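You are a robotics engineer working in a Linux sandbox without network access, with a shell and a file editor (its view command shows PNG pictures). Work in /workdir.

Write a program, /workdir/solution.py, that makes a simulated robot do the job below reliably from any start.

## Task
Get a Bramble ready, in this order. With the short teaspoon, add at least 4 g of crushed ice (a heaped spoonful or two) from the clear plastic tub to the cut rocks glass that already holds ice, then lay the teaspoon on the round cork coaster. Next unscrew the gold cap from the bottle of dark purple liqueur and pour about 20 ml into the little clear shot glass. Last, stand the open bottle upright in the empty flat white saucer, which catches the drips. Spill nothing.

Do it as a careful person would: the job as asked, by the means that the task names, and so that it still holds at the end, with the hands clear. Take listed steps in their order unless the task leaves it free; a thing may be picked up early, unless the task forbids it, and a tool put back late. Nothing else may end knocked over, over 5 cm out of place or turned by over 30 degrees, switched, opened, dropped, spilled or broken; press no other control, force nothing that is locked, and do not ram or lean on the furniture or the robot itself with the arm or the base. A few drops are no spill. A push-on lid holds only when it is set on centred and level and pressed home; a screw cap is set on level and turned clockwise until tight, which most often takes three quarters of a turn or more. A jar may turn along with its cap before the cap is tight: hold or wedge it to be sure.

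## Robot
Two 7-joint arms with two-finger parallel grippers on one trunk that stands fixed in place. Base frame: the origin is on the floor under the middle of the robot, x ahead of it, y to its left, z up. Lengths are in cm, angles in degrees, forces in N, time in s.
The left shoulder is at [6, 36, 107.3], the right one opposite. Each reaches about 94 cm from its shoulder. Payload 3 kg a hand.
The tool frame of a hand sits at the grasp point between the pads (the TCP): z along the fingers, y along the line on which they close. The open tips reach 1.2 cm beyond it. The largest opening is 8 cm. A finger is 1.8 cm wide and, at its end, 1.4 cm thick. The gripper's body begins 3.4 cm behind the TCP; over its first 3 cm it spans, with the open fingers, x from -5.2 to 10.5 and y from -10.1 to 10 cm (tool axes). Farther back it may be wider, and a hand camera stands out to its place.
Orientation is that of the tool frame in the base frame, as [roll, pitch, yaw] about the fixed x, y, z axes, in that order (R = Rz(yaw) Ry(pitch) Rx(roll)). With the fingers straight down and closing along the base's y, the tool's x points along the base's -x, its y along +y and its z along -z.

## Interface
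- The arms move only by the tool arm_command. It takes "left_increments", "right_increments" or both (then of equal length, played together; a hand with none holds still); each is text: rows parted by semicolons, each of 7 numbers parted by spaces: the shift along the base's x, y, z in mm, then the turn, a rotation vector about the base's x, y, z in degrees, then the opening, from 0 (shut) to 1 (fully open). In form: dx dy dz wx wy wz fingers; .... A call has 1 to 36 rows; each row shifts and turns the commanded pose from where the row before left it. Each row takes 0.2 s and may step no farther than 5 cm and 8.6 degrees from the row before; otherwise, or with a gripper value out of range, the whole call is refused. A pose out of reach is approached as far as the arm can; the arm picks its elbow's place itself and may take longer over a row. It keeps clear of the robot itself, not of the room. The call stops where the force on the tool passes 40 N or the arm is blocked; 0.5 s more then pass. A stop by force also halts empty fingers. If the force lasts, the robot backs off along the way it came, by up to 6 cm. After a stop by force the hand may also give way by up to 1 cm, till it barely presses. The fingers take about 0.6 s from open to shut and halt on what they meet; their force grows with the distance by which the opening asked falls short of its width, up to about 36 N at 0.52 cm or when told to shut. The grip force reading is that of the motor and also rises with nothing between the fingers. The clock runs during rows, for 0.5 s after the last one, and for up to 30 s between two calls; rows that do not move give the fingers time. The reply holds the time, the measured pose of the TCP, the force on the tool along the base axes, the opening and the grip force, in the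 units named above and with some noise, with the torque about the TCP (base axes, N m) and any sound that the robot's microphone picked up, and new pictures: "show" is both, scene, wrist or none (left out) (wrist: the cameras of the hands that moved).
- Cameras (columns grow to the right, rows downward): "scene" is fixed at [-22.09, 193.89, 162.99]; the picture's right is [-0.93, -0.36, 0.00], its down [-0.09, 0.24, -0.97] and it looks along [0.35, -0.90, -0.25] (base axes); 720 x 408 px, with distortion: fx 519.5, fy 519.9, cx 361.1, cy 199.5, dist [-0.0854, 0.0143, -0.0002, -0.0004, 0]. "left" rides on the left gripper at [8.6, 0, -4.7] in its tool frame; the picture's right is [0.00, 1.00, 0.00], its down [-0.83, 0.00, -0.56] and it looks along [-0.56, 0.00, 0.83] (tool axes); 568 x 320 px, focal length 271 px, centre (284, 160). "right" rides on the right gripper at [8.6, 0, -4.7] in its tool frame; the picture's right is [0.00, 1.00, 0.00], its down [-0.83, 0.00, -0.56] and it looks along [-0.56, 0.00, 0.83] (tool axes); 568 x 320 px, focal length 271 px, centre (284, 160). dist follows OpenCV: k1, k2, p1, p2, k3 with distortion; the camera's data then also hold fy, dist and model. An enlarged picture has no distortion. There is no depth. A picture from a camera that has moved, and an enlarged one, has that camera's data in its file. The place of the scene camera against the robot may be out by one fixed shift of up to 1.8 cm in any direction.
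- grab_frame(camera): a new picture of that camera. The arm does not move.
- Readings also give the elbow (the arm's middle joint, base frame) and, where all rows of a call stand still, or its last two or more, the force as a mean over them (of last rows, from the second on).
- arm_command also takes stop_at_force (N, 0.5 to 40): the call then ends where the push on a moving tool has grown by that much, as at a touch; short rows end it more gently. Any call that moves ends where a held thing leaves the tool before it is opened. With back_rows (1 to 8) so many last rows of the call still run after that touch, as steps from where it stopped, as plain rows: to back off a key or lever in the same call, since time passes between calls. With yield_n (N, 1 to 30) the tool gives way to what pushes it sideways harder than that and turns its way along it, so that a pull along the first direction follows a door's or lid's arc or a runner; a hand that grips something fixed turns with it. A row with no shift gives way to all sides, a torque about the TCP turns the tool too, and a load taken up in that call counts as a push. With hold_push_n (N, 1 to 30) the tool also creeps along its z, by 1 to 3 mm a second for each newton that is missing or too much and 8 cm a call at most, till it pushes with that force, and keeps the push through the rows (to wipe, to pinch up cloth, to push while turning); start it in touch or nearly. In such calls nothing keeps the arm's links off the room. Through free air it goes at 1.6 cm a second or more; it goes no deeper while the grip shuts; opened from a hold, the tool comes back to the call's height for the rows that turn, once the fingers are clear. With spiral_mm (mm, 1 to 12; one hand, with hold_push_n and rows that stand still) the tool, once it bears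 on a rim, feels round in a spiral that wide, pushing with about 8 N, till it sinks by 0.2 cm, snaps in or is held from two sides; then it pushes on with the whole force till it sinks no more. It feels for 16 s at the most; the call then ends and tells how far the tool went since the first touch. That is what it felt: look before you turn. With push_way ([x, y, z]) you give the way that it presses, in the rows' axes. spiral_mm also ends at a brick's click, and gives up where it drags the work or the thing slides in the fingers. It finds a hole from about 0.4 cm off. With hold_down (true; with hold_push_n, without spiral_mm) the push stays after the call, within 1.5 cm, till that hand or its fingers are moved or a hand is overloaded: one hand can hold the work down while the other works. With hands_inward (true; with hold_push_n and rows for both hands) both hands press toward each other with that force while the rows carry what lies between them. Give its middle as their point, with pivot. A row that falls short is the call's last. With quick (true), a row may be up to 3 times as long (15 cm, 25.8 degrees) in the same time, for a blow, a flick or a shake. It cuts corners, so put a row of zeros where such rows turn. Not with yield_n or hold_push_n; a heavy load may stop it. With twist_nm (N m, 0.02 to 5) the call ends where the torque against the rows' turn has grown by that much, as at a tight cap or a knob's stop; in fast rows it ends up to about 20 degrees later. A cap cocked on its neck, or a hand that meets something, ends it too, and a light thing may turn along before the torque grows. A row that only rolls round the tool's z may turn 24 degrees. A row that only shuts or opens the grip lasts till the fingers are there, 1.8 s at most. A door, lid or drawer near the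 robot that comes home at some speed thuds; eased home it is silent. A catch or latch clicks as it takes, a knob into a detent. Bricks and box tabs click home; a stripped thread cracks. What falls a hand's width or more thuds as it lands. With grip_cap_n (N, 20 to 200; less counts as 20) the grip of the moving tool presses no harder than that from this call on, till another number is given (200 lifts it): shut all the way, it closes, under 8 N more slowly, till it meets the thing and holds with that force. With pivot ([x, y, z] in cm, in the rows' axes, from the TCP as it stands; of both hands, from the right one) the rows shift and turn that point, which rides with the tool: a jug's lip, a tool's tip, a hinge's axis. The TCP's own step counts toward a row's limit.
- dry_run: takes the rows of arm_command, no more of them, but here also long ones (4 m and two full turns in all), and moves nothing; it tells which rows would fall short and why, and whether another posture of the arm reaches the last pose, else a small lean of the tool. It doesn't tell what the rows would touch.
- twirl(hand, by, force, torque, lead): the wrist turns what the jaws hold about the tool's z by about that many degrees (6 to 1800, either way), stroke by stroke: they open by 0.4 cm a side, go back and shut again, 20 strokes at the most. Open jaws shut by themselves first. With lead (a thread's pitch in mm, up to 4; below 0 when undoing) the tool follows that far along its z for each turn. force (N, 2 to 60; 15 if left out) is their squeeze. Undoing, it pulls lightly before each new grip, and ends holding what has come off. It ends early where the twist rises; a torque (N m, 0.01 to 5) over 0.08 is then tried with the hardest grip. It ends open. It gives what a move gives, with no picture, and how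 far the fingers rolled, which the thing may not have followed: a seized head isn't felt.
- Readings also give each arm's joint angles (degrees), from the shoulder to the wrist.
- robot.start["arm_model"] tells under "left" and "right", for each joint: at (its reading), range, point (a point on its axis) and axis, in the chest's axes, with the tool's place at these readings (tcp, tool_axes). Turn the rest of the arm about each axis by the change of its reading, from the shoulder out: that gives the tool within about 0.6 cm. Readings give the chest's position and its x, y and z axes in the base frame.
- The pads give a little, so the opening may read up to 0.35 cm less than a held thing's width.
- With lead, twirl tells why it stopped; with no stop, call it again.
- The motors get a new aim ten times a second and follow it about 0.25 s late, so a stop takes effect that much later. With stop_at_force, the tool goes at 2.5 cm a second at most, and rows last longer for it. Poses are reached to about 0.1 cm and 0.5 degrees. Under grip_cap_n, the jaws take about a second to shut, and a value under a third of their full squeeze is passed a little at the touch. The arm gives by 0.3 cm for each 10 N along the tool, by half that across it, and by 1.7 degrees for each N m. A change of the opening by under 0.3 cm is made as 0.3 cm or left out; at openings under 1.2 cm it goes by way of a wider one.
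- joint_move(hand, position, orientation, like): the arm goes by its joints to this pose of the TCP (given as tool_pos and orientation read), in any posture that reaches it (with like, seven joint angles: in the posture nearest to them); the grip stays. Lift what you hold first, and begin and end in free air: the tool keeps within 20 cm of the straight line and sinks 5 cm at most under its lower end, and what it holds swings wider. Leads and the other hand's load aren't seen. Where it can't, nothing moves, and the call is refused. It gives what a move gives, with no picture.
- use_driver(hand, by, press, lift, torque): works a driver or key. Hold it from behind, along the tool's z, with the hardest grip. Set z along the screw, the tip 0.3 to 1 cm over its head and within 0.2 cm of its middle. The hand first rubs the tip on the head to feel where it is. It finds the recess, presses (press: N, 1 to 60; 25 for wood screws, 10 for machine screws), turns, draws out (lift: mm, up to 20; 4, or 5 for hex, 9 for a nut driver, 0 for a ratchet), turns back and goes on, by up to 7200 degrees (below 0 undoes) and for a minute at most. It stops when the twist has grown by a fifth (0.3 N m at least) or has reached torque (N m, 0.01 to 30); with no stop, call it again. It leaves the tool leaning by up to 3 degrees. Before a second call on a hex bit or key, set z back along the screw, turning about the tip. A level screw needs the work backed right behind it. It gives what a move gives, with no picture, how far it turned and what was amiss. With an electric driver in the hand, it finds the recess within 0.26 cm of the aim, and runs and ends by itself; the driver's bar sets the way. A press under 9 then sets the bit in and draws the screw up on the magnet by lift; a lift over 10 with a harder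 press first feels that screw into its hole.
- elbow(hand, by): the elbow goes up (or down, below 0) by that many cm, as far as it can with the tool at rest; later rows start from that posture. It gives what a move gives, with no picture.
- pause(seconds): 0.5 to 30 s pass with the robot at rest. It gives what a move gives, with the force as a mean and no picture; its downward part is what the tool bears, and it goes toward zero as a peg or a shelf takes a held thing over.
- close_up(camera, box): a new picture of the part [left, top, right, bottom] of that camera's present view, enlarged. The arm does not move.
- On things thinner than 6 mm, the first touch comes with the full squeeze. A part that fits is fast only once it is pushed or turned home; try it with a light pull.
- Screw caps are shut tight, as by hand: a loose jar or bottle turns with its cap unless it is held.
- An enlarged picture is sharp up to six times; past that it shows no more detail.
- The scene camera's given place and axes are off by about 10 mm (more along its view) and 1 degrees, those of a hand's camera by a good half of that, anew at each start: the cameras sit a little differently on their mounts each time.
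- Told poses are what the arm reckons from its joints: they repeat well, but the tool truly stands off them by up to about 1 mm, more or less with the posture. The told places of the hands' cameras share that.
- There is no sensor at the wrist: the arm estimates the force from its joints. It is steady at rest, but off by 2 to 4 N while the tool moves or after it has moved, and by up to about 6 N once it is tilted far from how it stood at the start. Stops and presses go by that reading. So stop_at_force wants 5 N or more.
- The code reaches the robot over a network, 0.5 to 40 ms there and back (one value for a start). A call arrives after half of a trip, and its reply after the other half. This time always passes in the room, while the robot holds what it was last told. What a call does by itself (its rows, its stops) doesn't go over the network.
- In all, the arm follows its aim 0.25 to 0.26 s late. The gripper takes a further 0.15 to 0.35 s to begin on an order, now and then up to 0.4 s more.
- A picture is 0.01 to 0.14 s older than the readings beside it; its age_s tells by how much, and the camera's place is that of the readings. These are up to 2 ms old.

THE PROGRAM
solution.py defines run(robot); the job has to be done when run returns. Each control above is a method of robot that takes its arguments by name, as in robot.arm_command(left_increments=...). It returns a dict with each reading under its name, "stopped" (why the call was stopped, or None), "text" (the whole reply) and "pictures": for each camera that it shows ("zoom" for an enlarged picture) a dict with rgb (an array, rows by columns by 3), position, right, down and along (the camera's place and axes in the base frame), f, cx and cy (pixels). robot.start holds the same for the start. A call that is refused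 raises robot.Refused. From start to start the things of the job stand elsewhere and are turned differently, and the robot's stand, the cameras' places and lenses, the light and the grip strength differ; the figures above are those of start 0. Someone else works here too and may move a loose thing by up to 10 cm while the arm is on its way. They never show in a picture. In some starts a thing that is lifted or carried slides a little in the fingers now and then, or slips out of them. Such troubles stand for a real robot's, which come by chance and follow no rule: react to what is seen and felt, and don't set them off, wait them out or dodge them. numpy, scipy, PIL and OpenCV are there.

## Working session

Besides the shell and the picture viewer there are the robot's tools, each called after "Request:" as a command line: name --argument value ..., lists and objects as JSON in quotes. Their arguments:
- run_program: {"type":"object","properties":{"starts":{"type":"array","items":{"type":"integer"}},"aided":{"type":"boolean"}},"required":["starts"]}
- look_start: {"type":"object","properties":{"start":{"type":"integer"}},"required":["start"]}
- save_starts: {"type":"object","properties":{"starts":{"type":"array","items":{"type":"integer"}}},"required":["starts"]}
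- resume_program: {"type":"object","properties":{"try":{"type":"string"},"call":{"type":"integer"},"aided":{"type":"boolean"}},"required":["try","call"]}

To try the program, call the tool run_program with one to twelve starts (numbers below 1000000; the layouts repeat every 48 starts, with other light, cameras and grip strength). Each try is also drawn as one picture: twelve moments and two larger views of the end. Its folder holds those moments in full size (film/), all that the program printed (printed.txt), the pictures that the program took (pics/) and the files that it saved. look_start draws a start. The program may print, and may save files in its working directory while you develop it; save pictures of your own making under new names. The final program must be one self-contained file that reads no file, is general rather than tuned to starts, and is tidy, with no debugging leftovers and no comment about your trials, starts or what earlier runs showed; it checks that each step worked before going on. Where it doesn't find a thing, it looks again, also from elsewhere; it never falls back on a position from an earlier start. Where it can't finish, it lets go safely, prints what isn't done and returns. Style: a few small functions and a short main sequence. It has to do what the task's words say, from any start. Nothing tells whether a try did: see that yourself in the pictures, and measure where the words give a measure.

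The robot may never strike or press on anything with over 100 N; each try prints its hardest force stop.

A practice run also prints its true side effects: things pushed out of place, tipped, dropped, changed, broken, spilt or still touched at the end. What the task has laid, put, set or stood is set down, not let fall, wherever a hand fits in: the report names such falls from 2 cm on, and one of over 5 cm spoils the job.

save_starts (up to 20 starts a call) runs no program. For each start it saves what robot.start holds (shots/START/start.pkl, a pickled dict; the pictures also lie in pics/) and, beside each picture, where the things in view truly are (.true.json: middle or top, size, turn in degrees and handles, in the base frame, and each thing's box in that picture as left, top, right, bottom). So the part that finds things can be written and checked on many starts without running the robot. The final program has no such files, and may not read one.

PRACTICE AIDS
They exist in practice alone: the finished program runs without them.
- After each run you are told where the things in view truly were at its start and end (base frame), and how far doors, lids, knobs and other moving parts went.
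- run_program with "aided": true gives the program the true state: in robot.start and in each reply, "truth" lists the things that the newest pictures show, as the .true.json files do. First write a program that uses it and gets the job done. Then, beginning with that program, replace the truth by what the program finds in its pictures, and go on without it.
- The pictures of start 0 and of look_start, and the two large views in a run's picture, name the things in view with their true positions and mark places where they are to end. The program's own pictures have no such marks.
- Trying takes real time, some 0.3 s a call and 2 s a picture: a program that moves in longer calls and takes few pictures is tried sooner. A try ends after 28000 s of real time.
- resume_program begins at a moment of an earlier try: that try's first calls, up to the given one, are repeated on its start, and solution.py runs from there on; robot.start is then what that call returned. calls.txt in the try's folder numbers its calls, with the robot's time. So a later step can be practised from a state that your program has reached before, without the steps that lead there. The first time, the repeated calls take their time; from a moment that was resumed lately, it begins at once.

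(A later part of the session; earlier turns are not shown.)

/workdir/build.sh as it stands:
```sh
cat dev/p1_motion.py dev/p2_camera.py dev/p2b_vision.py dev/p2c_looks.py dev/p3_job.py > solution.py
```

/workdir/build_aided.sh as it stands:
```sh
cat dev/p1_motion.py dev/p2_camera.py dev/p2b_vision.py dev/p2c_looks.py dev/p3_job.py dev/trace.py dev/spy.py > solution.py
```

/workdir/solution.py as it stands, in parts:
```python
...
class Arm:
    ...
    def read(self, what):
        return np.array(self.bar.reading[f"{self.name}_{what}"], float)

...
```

```bash
cd /workdir && cat dev/p2_camera.py dev/p2b_vision.py dev/p2c_looks.py
```

```text
# ---------------------------------------------------------------- pictures

class Picture:
    """A picture from a hand's camera, and the way from points in the room to its pixels."""

    def __init__(self, arm, data):
        self.arm, (self.tcp, self.tool) = arm, arm.pose
        self.rgb, self.focal, self.middle = data["rgb"], data["f"], np.array([data["cx"], data["cy"]])
        self.told = np.array(data["position"]), np.array([data["right"], data["down"], data["along"]])
        self.in_front = np.concatenate([placed(each.riding()[len(HAND_BALLS):], *each.pose) for each in (arm, arm.other)])

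    def camera(self, error=None):
        """The camera's place and axes, corrected for how it truly sits on its mount."""
        error = self.arm.camera_error if error is None else error
        return self.told[0] + self.tool @ error[:3], self.told[1] @ spin(self.tool @ error[3:], 1.0).T

    def pixels(self, points, error=None):
        position, axes = self.camera(error)
        seen = (points - position) @ axes.T
        return self.middle + self.focal * seen[..., :2] / np.maximum(seen[..., 2:], 0.1)

    def unhidden(self):
        """An image that is 0 where fingers or a load may hide the counter, and 1 elsewhere."""
        (position, axes), image = self.camera(), np.ones(self.rgb.shape[:2], np.float32)
        depths = (self.in_front[:, :3] - position) @ axes[2]
        for pixel, radius, depth in zip(self.pixels(self.in_front[:, :3]), self.in_front[:, 3], depths):
            if depth > radius:
                cv2.circle(image, pixel.astype(int).tolist(), int(1.1 * self.focal * radius / depth), 0, -1)
        return image

    def sample(self, points, image=None):
        """The colours at a grid of points; NaN outside the picture."""
        image = self.rgb.astype(np.float32) if image is None else image
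        return cv2.remap(image, self.pixels(points).astype(np.float32), None, cv2.INTER_LINEAR, borderValue=(np.nan,) * 3)


def snapshot(arm):
    return Picture(arm, arm.bar.robot.grab_frame(camera=arm.name)["pictures"][arm.name])


def close_up(arm, point, radius):
    """An enlarged picture of a ball about the point, or None if the point is out of view."""
    lens = arm.bar.robot.start["pictures"][arm.name]
    position, axes = arm.pose
    seen = CAMERA_AXES @ (axes.T @ (point - position) - CAMERA_PLACE)
    size, scale = np.array(lens["rgb"].shape[1::-1]), lens["f"] / max(seen[2], 0.1)
    middle, reach = (lens["cx"], lens["cy"]) + scale * seen[:2], scale * radius
    if (middle < 0).any() or (middle > size).any():
        return None
    box = [*np.maximum(middle - reach, 0), *np.minimum(middle + reach, size - 1)]
    return Picture(arm, arm.bar.robot.close_up(camera=arm.name, box=[int(side) for side in box])["pictures"]["zoom"])


def grid(centre, first, second, half_sizes, step):
    """Points on a plane, in rows along the first direction and columns along the second."""
    a, b = (np.arange(-round(half / step), round(half / step) + 1) * step for half in half_sizes)
    return centre + a[:, None, None] * first + b[None, :, None] * second


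def clear_sight(arm, pose, point, name, others=None):
    """Whether neither a thing nor the other arm hides the point from the camera at this pose of the tool."""
    line = np.column_stack([np.linspace(point, pose[0] + pose[1] @ CAMERA_PLACE, 20), np.linspace(2, 0.5, 20)])
    others = arm.other.balls()[0, :BARE_ARM] if others is None else others
    tall = [block for block in arm.bar.blocks([name]) if block[2][3] > 2]
    return gaps(line, tall).min() > 0 and (cdist(line[:, :3], others[:, :3]) - others[:, 3] - line[:, 3:]).min() > 0


def look_at(arm, point, name, distances, downs=(70, 50, 35, 25), avoid=None):
    """Bring the camera to where it has a free view of the point, and not along the heading to avoid."""
    views = [view for view in product(distances, range(0, 360, 30), downs) if clear_sight(arm, view_pose(point, *view), point, name)]
    dislike = [distance / 25 - down / 70 + (avoid is not None and swing(heading, avoid) < 50) for distance, heading, down in views]
    return views[arm.reach([[view_pose(point, *view)] for view in views], dislike)][1]


# ---------------------------------------------------------------- outlines

def ring(radius, height, count=24, half_angle=180):
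    return np.array([radius * toward(angle) + height * UP for angle in np.linspace(-half_angle, half_angle, count + 1)])


def bowl(length, width, count, half_angle=160):
    """An egg shape about the middle of the teaspoon's bowl."""
    return [(4.75 + length * x, width * y * (1 - 0.13 * x), 1.1) for x, y, _ in ring(1, 0, count, half_angle)]


def line(start, end, count):
    return np.linspace(start, end, count + 1)


def sides(start, end, count):
    """A straight line and its mirror image on the other side of the x axis."""
    return [line(start, end, count) * (1, side, 1) for side in (-1, 1)]


def tub_rim(length, width):
    corner = (6.6, 4, 0) + ring(width - 4, 8.6, 3, 35) @ spin(UP, -45)
    return (sides((-7, width, 8.6), (7, width, 8.6), 7) + [line((x, -4.4, 8.6), (x, 4.4, 8.6), 5) for x in (-length, length)]
            + [corner * (x, y, 1) for x in (-1, 1) for y in (-1, 1)])


def outline(edges, blank=(), inside=(), outside=()):
    """A thing's looks as strokes: lines that lie on edges, on none, on its own kind of surface, and beside that.

    The rows are each stroke's x, y and z, its direction, and its weights for edge and for surface.
    """
    return np.float32([(*(a + b) / 2, *(b - a) / 4, *weights)
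                       for lines, weights in ((edges, (1, 0)), (blank, (-1, 0)), (inside, (0, 1)), (outside, (0, -1)))
                       for points in map(np.array, lines) for a, b in zip(points, points[1:])]).T


# The corner of an open finger's dark pad in the tool frame, and the edges (y, z) that lie about it.
FINGERTIP = np.array([0.9, 4.96, 0.97])
FINGER_EDGES = [((0, -0.1), (0.06, -1.45))] * 2 + [((0.5, -0.2), (0.56, -1.45)), ((-0.75, 0), (0.4, 0)), ((-0.75, -1.55), (-0.1, -1.55))]

CLEARLY, FAINTLY = 0.5, 0.42

# The x axis of a round thing points to the camera.
ROUND = ("rocks glass", "coaster", "bottle", "neck", "cap", "shot glass", "saucer")
IN_HAND = ("finger", "empty bowl", "neck", "cap")
OUTLINES = {
    "finger": outline([line((0, *a), (0, *b), 5) for a, b in FINGER_EDGES],
                      inside=[line((0, 0.25, -0.2), (0, 0.3, -1.3), 5)], outside=[line((0, -0.25, -0.2), (0, -0.2, -1.3), 5)]),
    "counter": outline([line((x, -75, z), (x, 30, z), 29) for x, z in ((0, 0), (31.3, 0.5))]),
    "lemon board": outline([line((-8, 0, z), (8, 0, z), 8) for z in (0, 2)] + [line((x, -2, 2), (x, -12, 2), 5) for x in (-9, 9)],
                           inside=[line((-7, y, 2), (7, y, 2), 5) for y in (-1, -8)], outside=[line((-7, 3, 0), (7, 3, 0), 8)]),
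    "tub": outline(tub_rim(8.9, 6.3) + tub_rim(8.2, 5.6), inside=sides((-5, 2, 3), (5, 2, 3), 6), outside=[ring(15, 3, 12)]),
    "rocks glass": outline([ring(4.0, 9.6, 28)], inside=[ring(2.2, 2, 10), ring(2.5, 5, 12)], outside=[ring(5.5, 0, 8, 100)]),
    "teaspoon": outline([bowl(2.25, 1.42, 18), *sides((-6.8, 0.33, 0.2), (2, 0.3, 1.3), 7)],
                        blank=sides((-14, 0.33, 0.2), (-8, 0.33, 0.2), 5) + sides((8, 0.33, 0.2), (13, 0.33, 0.2), 3),
                        inside=[bowl(2.1, 1.25, 22, 100), line((-6.8, 0, 0.2), (2.5, 0, 1.3), 10)],
                        outside=[*sides((-9, 1.2, 0), (1, 1.9, 1), 6), bowl(3.9, 3, 12, 125)] * 2 + sides((0.9, 0.9, 1.1), (2, 0.9, 1.1), 5)),
    "empty bowl": outline([bowl(2.23, 1.405, 30), *sides((-1, 0.27, 0.95), (2, 0.21, 1.3), 6)],
                          blank=[bowl(2.43, 1.6, 24, 150)], outside=[bowl(1.63, 0.91, 8)]),
    "coaster": outline([ring(5.0, 0.6, 28)], inside=[ring(3.8, 0.6, 10)], outside=[ring(6.5, 0.6, 10)]),
    "bottle": outline([*sides((0.9, 2.86, 1), (0.9, 2.86, 12.5), 9), *sides((-0.5, 2.76, 14.2), (-0.26, 1.48, 16.8), 5),
                       ring(2.95, 0.4, 6, 70), ring(1.5, 20.4, 8, 70), ring(1.45, 22.6, 10)],
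                      inside=[ring(1.5, 20.4, 4, 70), ring(1.5, 22, 4, 70)]),
    "neck": outline([ring(1.15, 22.3, 16), ring(1.55, 20.4, 20), *sides((0, 1.15, 17.5), (0, 1.15, 22), 5)],
                    inside=[ring(1.45, 20.35, 24, 110)], outside=[ring(1.15, 21.4, 6, 80), ring(1.15, 19.3, 6, 80)]),
    "cap": outline([ring(1.5, 2, 16), *sides((0, 1.55, 0.2), (0, 1.55, 1.8), 3)], inside=[ring(1.4, 1, 8, 70)]),
    "shot glass": outline([ring(2.35, 6.0), *sides((0, 1.95, 1.3), (0, 2.45, 5.8), 3)]),
    "saucer": outline([ring(6.7, 1.7, 28)], inside=[ring(5.5, 1.5, 10)], outside=[ring(8.2, 1.5, 10)]),
}


def tensor(image, blur):
    """The structure tensor: its two parts that tell an edge's direction, and its strength."""
    dy, dx = np.gradient(cv2.GaussianBlur(np.log(image + np.float32(25)), (0, 0), max(0.6, blur / 2)), axis=(0, 1))
    return cv2.GaussianBlur(np.dstack([(dx * dx - dy * dy).sum(2), 2 * (dx * dy).sum(2), (dx * dx + dy * dy).sum(2)]), (0, 0), blur)


def sparkle(rgb, _):
    """How much each pixel's surroundings glitter like crushed ice, from 0 to 1."""
    a, b, strength = cv2.split(cv2.GaussianBlur(tensor(rgb, 1.0), (0, 0), 2.5))
    return np.clip((strength - 1.3 * np.hypot(a, b)) / (strength + 0.012) * 1.6, 0, 1)


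def steeliness(rgb, blur):
    strength = cv2.GaussianBlur(tensor(rgb, 0.8)[..., 2], (0, 0), blur)
    return strength / (strength + 0.008) * (1 - yellowness(rgb, blur))


def yellowness(rgb, _):
    red, green, blue = cv2.split(np.log(cv2.GaussianBlur(rgb, (0, 0), 1) + np.float32(25)))
    yellow = np.minimum(red, green + 0.2) - blue
    return np.clip((yellow - np.median(yellow)) / 0.25, 0, 1)


def whiteness(rgb, _):
    darkest = cv2.GaussianBlur(rgb, (0, 0), 1).min(2).astype(np.float32)
    return np.clip(darkest / 100 - 1.1, 0, 1)


def lightness(rgb, _):
    return np.clip(np.log(cv2.GaussianBlur(rgb, (0, 0), 1).mean(2, dtype=np.float32) + 25) - 4.3, 0, 1)


SURFACES = {"finger": lightness, "teaspoon": steeliness, "saucer": whiteness,
            **dict.fromkeys(("lemon board", "coaster", "bottle", "neck", "cap"), yellowness)}


def features(picture, name, blur):
    """Per pixel: the doubled angle of the edge there, about 1 long where it is clear, the thing's surface, and if it counts."""
    edges, surface = tensor(picture.rgb, blur), SURFACES.get(name, sparkle)(picture.rgb, blur)
    layers = np.dstack([edges[..., :2] / (edges[..., 2:] + np.float32(0.003 / blur)), surface, np.ones_like(surface)])
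    return layers if name in IN_HAND else layers * picture.unhidden()[..., None]


def agreement(picture, layers, strokes, positions, axes):
    """For each pose of the strokes: the sum of how well they fit the picture, and the weight of those in view."""
    eye, camera = picture.camera()
    lens = np.array([[picture.focal, 0, picture.middle[0]], [0, picture.focal, picture.middle[1]], [0, 0, 1]]) @ camera
    turned = np.float32(lens @ axes).reshape(-1, 3)
    x, y, depth = (turned @ strokes[:3] + np.float32((positions - eye) @ lens.T).reshape(-1, 1)).reshape(len(axes), 3, -1).swapaxes(0, 1)
    dx, dy, dz = (turned @ strokes[3:6]).reshape(len(axes), 3, -1).swapaxes(0, 1)
    x, y = x / np.maximum(depth, 0.1), y / np.maximum(depth, 0.1)
    dx, dy = dx - x * dz, dy - y * dz
    a, b, surface, shown = cv2.split(cv2.remap(layers, x, y, cv2.INTER_LINEAR))
    return ((a * (dy * dy - dx * dx) - 2 * b * dx * dy) / (dx * dx + dy * dy + 1e-9) @ strokes[6] + surface @ strokes[7],
            shown @ np.maximum(strokes[6:], 0).sum(0))


def match(pictures, name, pose_at, spans, steps, share=0.6):
    """The parameters within the spans at which a thing's outline fits the pictures best, and how well (0 to 1).

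    At least this share of the outline should be in view. The first step is in cm.
    Each round searches a finer grid about the best of the round before.
    """
    best, spans, steps, strokes = np.zeros((1, len(spans))), np.array(spans, float), np.array(steps, float), OUTLINES[name]
    for keep in (30, 2, 1):
        offsets = np.stack(np.meshgrid(*[np.arange(-n, n + 1) for n in np.round(spans / steps)]), -1).reshape(-1, 1, len(steps))
        tried = (best + offsets * steps).reshape(-1, len(steps))
        total = np.zeros((2, len(tried)))
        for picture in pictures:
            positions, axes = pose_at(tried)
            to_eye = picture.camera()[0] - positions
            if name in ROUND:
                axes = axes @ spin(UP, bearing((to_eye[:, None] @ axes)[:, 0].T))
            blur = 0.5 * steps[0] * picture.focal / np.linalg.norm(to_eye, axis=1).mean()
            layers = features(picture, name, max(0.8, blur))
            for first in range(0, len(tried), 2000):
                total[:, first:first + 2000] += agreement(picture, layers, strokes, positions[first:first + 2000], axes[first:first + 2000])
        score = total[0] / np.maximum(total[1], share * np.maximum(strokes[6:], 0).sum() * min(len(pictures), 3))
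        best, spans, steps = tried[np.argsort(-score)[:keep]], 0.67 * steps * (spans > 0), steps / 3
    return best[0], score.max()


def locate(pictures, name, around, spans, turn=180, step=0.6, height=0.0, share=0.6):
    """The place of a thing within the spans along and across the yaw of a place, and how well it fits."""
    def pose_at(params):
        return over(around, height) + params[:, :2] @ spin(UP, around[2]).T[:2], spin(UP, around[2] + params[:, 2])

    lever = np.abs(OUTLINES[name][:2, OUTLINES[name][6] > 0]).max()
    turn = 0 if name in ROUND else min(turn, 90) if name == "tub" else turn
    best, score = match(pictures, name, pose_at, (*spans, turn), (step, step, 75 * step / lever), share)
    return (*pose_at(best[None])[0][0, :2], around[2] + best[2]), score


def shifted(pictures, name, position, axes, spans, step):
    """Where an outline truly is that is expected at this pose, within the spans along its axes, and how well it fits."""
    shift, score = match(pictures, name, lambda params: (position + params @ axes.T, np.tile(axes, (len(params), 1, 1))), spans, [step] * 3)
    return position + axes @ shift, score


def refit(holder, pictures, name, spine, spans):
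    """Allow for a load that has slid along its spine and pivoted between the pads, within the spans."""
    def pose_at(params):
        tool = holder.pose[1] @ spin((0, 1, 0), params[:, 1])
        offsets = holder.hold[0] + params[:, :1] * (holder.hold[1] @ spine) + params[:, 2:] * (0, 1, 0)
        return holder.pose[0] + (tool @ offsets[..., None])[..., 0], tool @ holder.hold[1]

    near, far = (match(pictures, name, pose_at, (*limits, 0.2), (0.15, min(2, limits[1] / 8), 0.1)) for limits in ((0.3, 2), spans))
    best, score = far if far[1] > near[1] + 0.02 else near
    if score < 0.33:
        raise Setback(f"the {holder.held} does not sit well in the fingers")
    if score > FAINTLY:
        holder.note_load(holder.held, *(part[0] for part in pose_at(best[None])))


def calibrate(bar, pictures, landmarks):
    """Work out how the cameras sit on their mounts, so that all pictures agree on the fingertips and the landmarks."""
    sightings = []
    for picture, side in product(pictures, (-1, 1)):
        tip = picture.tcp + picture.tool @ (FINGERTIP * (1, side, 1))
        found, _ = shifted([picture], "finger", tip, picture.tool * (1, side, 1), (0, 1.8, 1.8), 0.1)
        sightings.append((picture, -1, tip, picture.pixels(found)))
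    for (index, (name, place, height)), picture in product(enumerate(landmarks), pictures):
        found, score = locate([picture], name, place, (2.5, 2.5), turn=0, step=0.5, height=height)
        level = height + OUTLINES[name][2, 0]
        if score > 0.5:
            sightings.append((picture, index, over(place, level), picture.pixels(over(found, level))))

    def misses(values):
        errors, shifts = dict(zip(bar.arms, values[:12].reshape(2, 6))), np.pad(values[12:].reshape(-1, 2), ((0, 1), (0, 1)))
        return np.concatenate([picture.pixels(point + shifts[index], errors[picture.arm]) - pixel
                               for picture, index, point, pixel in sightings] + [values[:12]])

    fitted = least_squares(misses, np.zeros(12 + 2 * len(landmarks)), loss="soft_l1", f_scale=0.6).x
    for arm, error in zip(bar.arms, fitted[:12].reshape(2, 6)):
        arm.camera_error = error


# ---------------------------------------------------------------- finding things

UNSEEN = ("unseen", (0, 0, 0), (300, 300, 0, SHAPES["bottle"][3]))


def overview(arm, point, heading):
    """A picture of the counter about the point, from well above and along about this heading."""
    views = list(product((44, 54, 66), (0, -15, 15, -35, 35), (62, 50, 40)))
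    arm.reach([[view_pose(point, distance, heading + turn, down)] for distance, turn, down in views],
              [distance / 25 + abs(turn) / 30 - down / 30 for distance, turn, down in views])
    return snapshot(arm)


def find_counter(bar):
    """Find the tub, and the counter's front edge before it; returns the pictures that show them."""
    pictures = [snapshot(arm) for arm in bar.arms]
    for heading, arm in product((0, -35, 35, None), bar.arms):
        tub, score = locate(pictures, "tub", (62, 0, 0), (30, 66), step=1.2)
        if score > FAINTLY:
            inward = min(tub[2] - 90, tub[2] + 90, key=lambda way: swing(way, bearing(tub)))
            bar.edge, _ = locate(pictures, "counter", (*(over(tub) - 23 * toward(inward))[:2], inward), (7, 0), turn=25, step=0.8)
            bar.places["tub"] = tub
            return pictures
        if heading is None:
            raise Setback("the tub is not to be found")
        pictures = [pictures[-1], overview(arm, over(arm.shoulder / 2 + 62 * toward(heading)), heading)]


def survey(bar):
    """Look the counter over with both cameras, and note where everything stands."""
    bar.places, bar.clutter = {}, [UNSEEN]
    pictures = find_counter(bar)
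    bar.fence(-200, 200)
    bar.clutter.append(UNSEEN)
    for arm, views in zip(bar.arms, (((20, -70), (8, 0), (5, 70)), ((35, 70), (50, 0), (66, -60)))):
        for along, turn in views:
            with suppress(Setback):
                pictures.append(overview(arm, bar.spot(along, 14), bar.edge[2] + turn))
        arm.park()

    def search(name):
        return locate(pictures, name, (*bar.spot(25, 17)[:2], bar.edge[2]), (17, 60), step=0.9)

    landmarks = [(name, search(name)[0], 0) for name in ("coaster", "saucer", "shot glass")]
    calibrate(bar, pictures, landmarks + [("tub", bar.places["tub"], 0), ("cap", search("bottle")[0], 20.6)])
    bar.edge, _ = locate(pictures, "counter", bar.edge, (3, 0), turn=5)
    found = {name: search(name) for name in ("rocks glass", "coaster", "bottle", "shot glass", "saucer")}
    found["tub"] = locate(pictures, "tub", bar.places["tub"], (3, 3), turn=10)
    bar.places = {name: place for name, (place, _) in found.items()}
    bar.places["teaspoon"] = (*bar.spot(3, 7)[:2], 0)
    alongs = [bar.along_and_depth(place)[0] for place in bar.places.values()]
    board, score = locate(pictures, "lemon board", (*bar.spot(max(alongs) + 30, 13)[:2], bar.edge[2]), (6, 24), turn=5)
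    bar.fence(min(alongs) - 25, bar.along_and_depth(board)[0] - 1 if score > CLEARLY else max(alongs) + 9)
    for name in [name for name, (_, score) in found.items() if score < CLEARLY] + ["teaspoon"]:
        find(bar, name)


def sight(picture, name, around=None):
    """Look for a thing about a place, or its last one, and note where it is; returns whether it was seen."""
    places, least = picture.arm.bar.places, {"teaspoon": 0.35, "tub": CLEARLY}.get(name, FAINTLY)
    around = around or places[name]
    place, score = locate([picture], name, around, (2, 1.5), turn=8)
    if score < 0.62:
        rival, rival_score = locate([picture], name, around, (12, 12), turn=180 if name == "teaspoon" else 25, share=0.9)
        if rival_score > max(least + 0.07, score + 0.04 + 0.015 * apart(rival, around)):
            place, score = rival, rival_score
    if score > least:
        places[name] = place
    return score > least or score > least - 0.11 and apart(place, places[name]) < 0.6


def find(bar, name, arm=None, looks=8):
    """The place of a thing: as this arm sees it, else from nearby, else from a sweep along the counter."""
    if arm and sight(snapshot(arm), name):
        return bar.places[name]
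    last, heading = bar.places[name], None
    sweep = [(*bar.spot(bar.along_and_depth(last)[0] + shift, 14)[:2], last[2]) for shift in (0, -20, 20, -40, 40)]
    for guess, distances in [(last, (28, 38, 52, 66, 85)), *product([last, last, *sweep], [(42, 60, 85)])][:looks]:
        point = over(guess, SHAPES[name][3] / 2)
        for arm in sorted((arm for arm in bar.arms if not arm.held), key=lambda arm: apart(arm.shoulder, point)):
            with suppress(Setback):
                heading = look_at(arm, point, name, distances, avoid=heading)
                if sight(snapshot(arm), name, guess):
                    return bar.places[name]
                break
    raise Setback(f"the {name} is not to be found")


# ---------------------------------------------------------------- measuring

BOWL = np.array([4.65, 0.0, 1.2])
GLASS_FLOOR = 1.35
DEPTHS = np.arange(-0.2, 3.9, 0.04)


def ice_sites(arm):
    """Points on the ice in the tub's own axes, with their heights from two pictures taken side by side."""
    look_at(arm, over(arm.bar.places["tub"], 4), "tub", distances=(26, 32), downs=(80, 70))
    tub = find(arm.bar, "tub", arm)
    pictures, (position, axes) = [close_up(arm, over(tub, 5), 11)], arm.pose
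    arm.follow([(position + 5 * axes[:, 1], axes)])
    pictures.append(close_up(arm, over(tub, 5), 11))
    if None in pictures:
        raise Setback("the tub is out of view")
    heights, likeness = np.arange(1, 8, 0.2), []
    for height in heights:
        plane = grid(over(tub, height), toward(tub[2]), toward(tub[2] + 90), (8, 5.5), 0.1)
        a, b = (np.nan_to_num(picture.sample(plane).mean(2)) for picture in pictures)
        a, b = (image - cv2.GaussianBlur(image, (0, 0), 4) for image in (a, b))
        ab, aa, bb = cv2.split(cv2.GaussianBlur(np.dstack([a * b, a * a, b * b]), (0, 0), 7))
        likeness.append(ab / np.sqrt(aa * bb + 1))
    relief = heights[np.argmax(likeness, 0)]
    return [np.array([x, y, np.median(relief[70 + 10 * x:91 + 10 * x, 47 + 10 * y:64 + 10 * y])])
            for x, y in product((-4, -3, -2, 0, 2, 3, 4), (-2, 0, 2))]


def spoonfuls(arm):
    """How much the teaspoon's bowl glitters; a heap of ice adds about 1."""
    picture, (position, axes) = snapshot(arm), arm.load_pose
    return np.nanmean(picture.sample(grid(position + axes @ BOWL, *axes.T[:2], (1.4, 0.8), 0.1), sparkle(picture.rgb, 0))) / 0.45


def wall_brightness(picture, glass):
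    """The log brightness round the inside of the shot glass, in rows from the bottom up. Its near side is in the middle."""
    around = ring(1, 0, 72) @ spin(UP, bearing(picture.camera()[0] - over(glass))).T
    wall = np.array([over(glass, GLASS_FLOOR + depth) + (1.6 + 0.13 * depth) * around for depth in DEPTHS])
    grey = cv2.GaussianBlur(picture.rgb.mean(2, dtype=np.float32), (0, 0), 1) + 10
    return np.log(np.nan_to_num(picture.sample(wall, grey) / np.median(grey), nan=1))


def liquid_depth(darkness):
    """The depth at which the dark liqueur's surface meets the wall, chiefly the near one; 0 if no liqueur shows."""
    aside = np.abs(np.linspace(-180, 180, darkness.shape[1]))
    steps = np.average(np.clip(darkness[:-8] - darkness[8:], -0.3, 0.3), 1, (aside <= 90) + 0.3 * (aside > 120))
    top = np.convolve(steps, np.hanning(7), "same").argmax()
    return max(0.0, DEPTHS[top + 4]) if steps[top] > 0.09 and darkness[top, aside < 60].mean() > 0.2 else 0.0


def millilitres(depth):
    return np.pi * depth * (1.6 + 0.065 * depth) ** 2
```

```bash
cd /workdir && bash build.sh && python -m pyflakes solution.py 2>&1 | head; python - <<'E'
import re
s=open('/workdir/solution.py').read()
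names=re.findall(r'^\s*def (\w+)',s,re.M)+re.findall(r'^([A-Z_]{3,})\b',s,re.M)
for n in names:
    c=len(re.findall(r'\b'+n+r'\b',s))
    if c<2: print('unused',n)
print(max(len(l) for l in s.splitlines()), sum(len(l)>140 for l in s.splitlines()), sum(len(l)>120 for l in s.splitlines()))
E
bash build_aided.sh
```

```text
python3.13: No module named pyflakes
unused run
147 5 60
```

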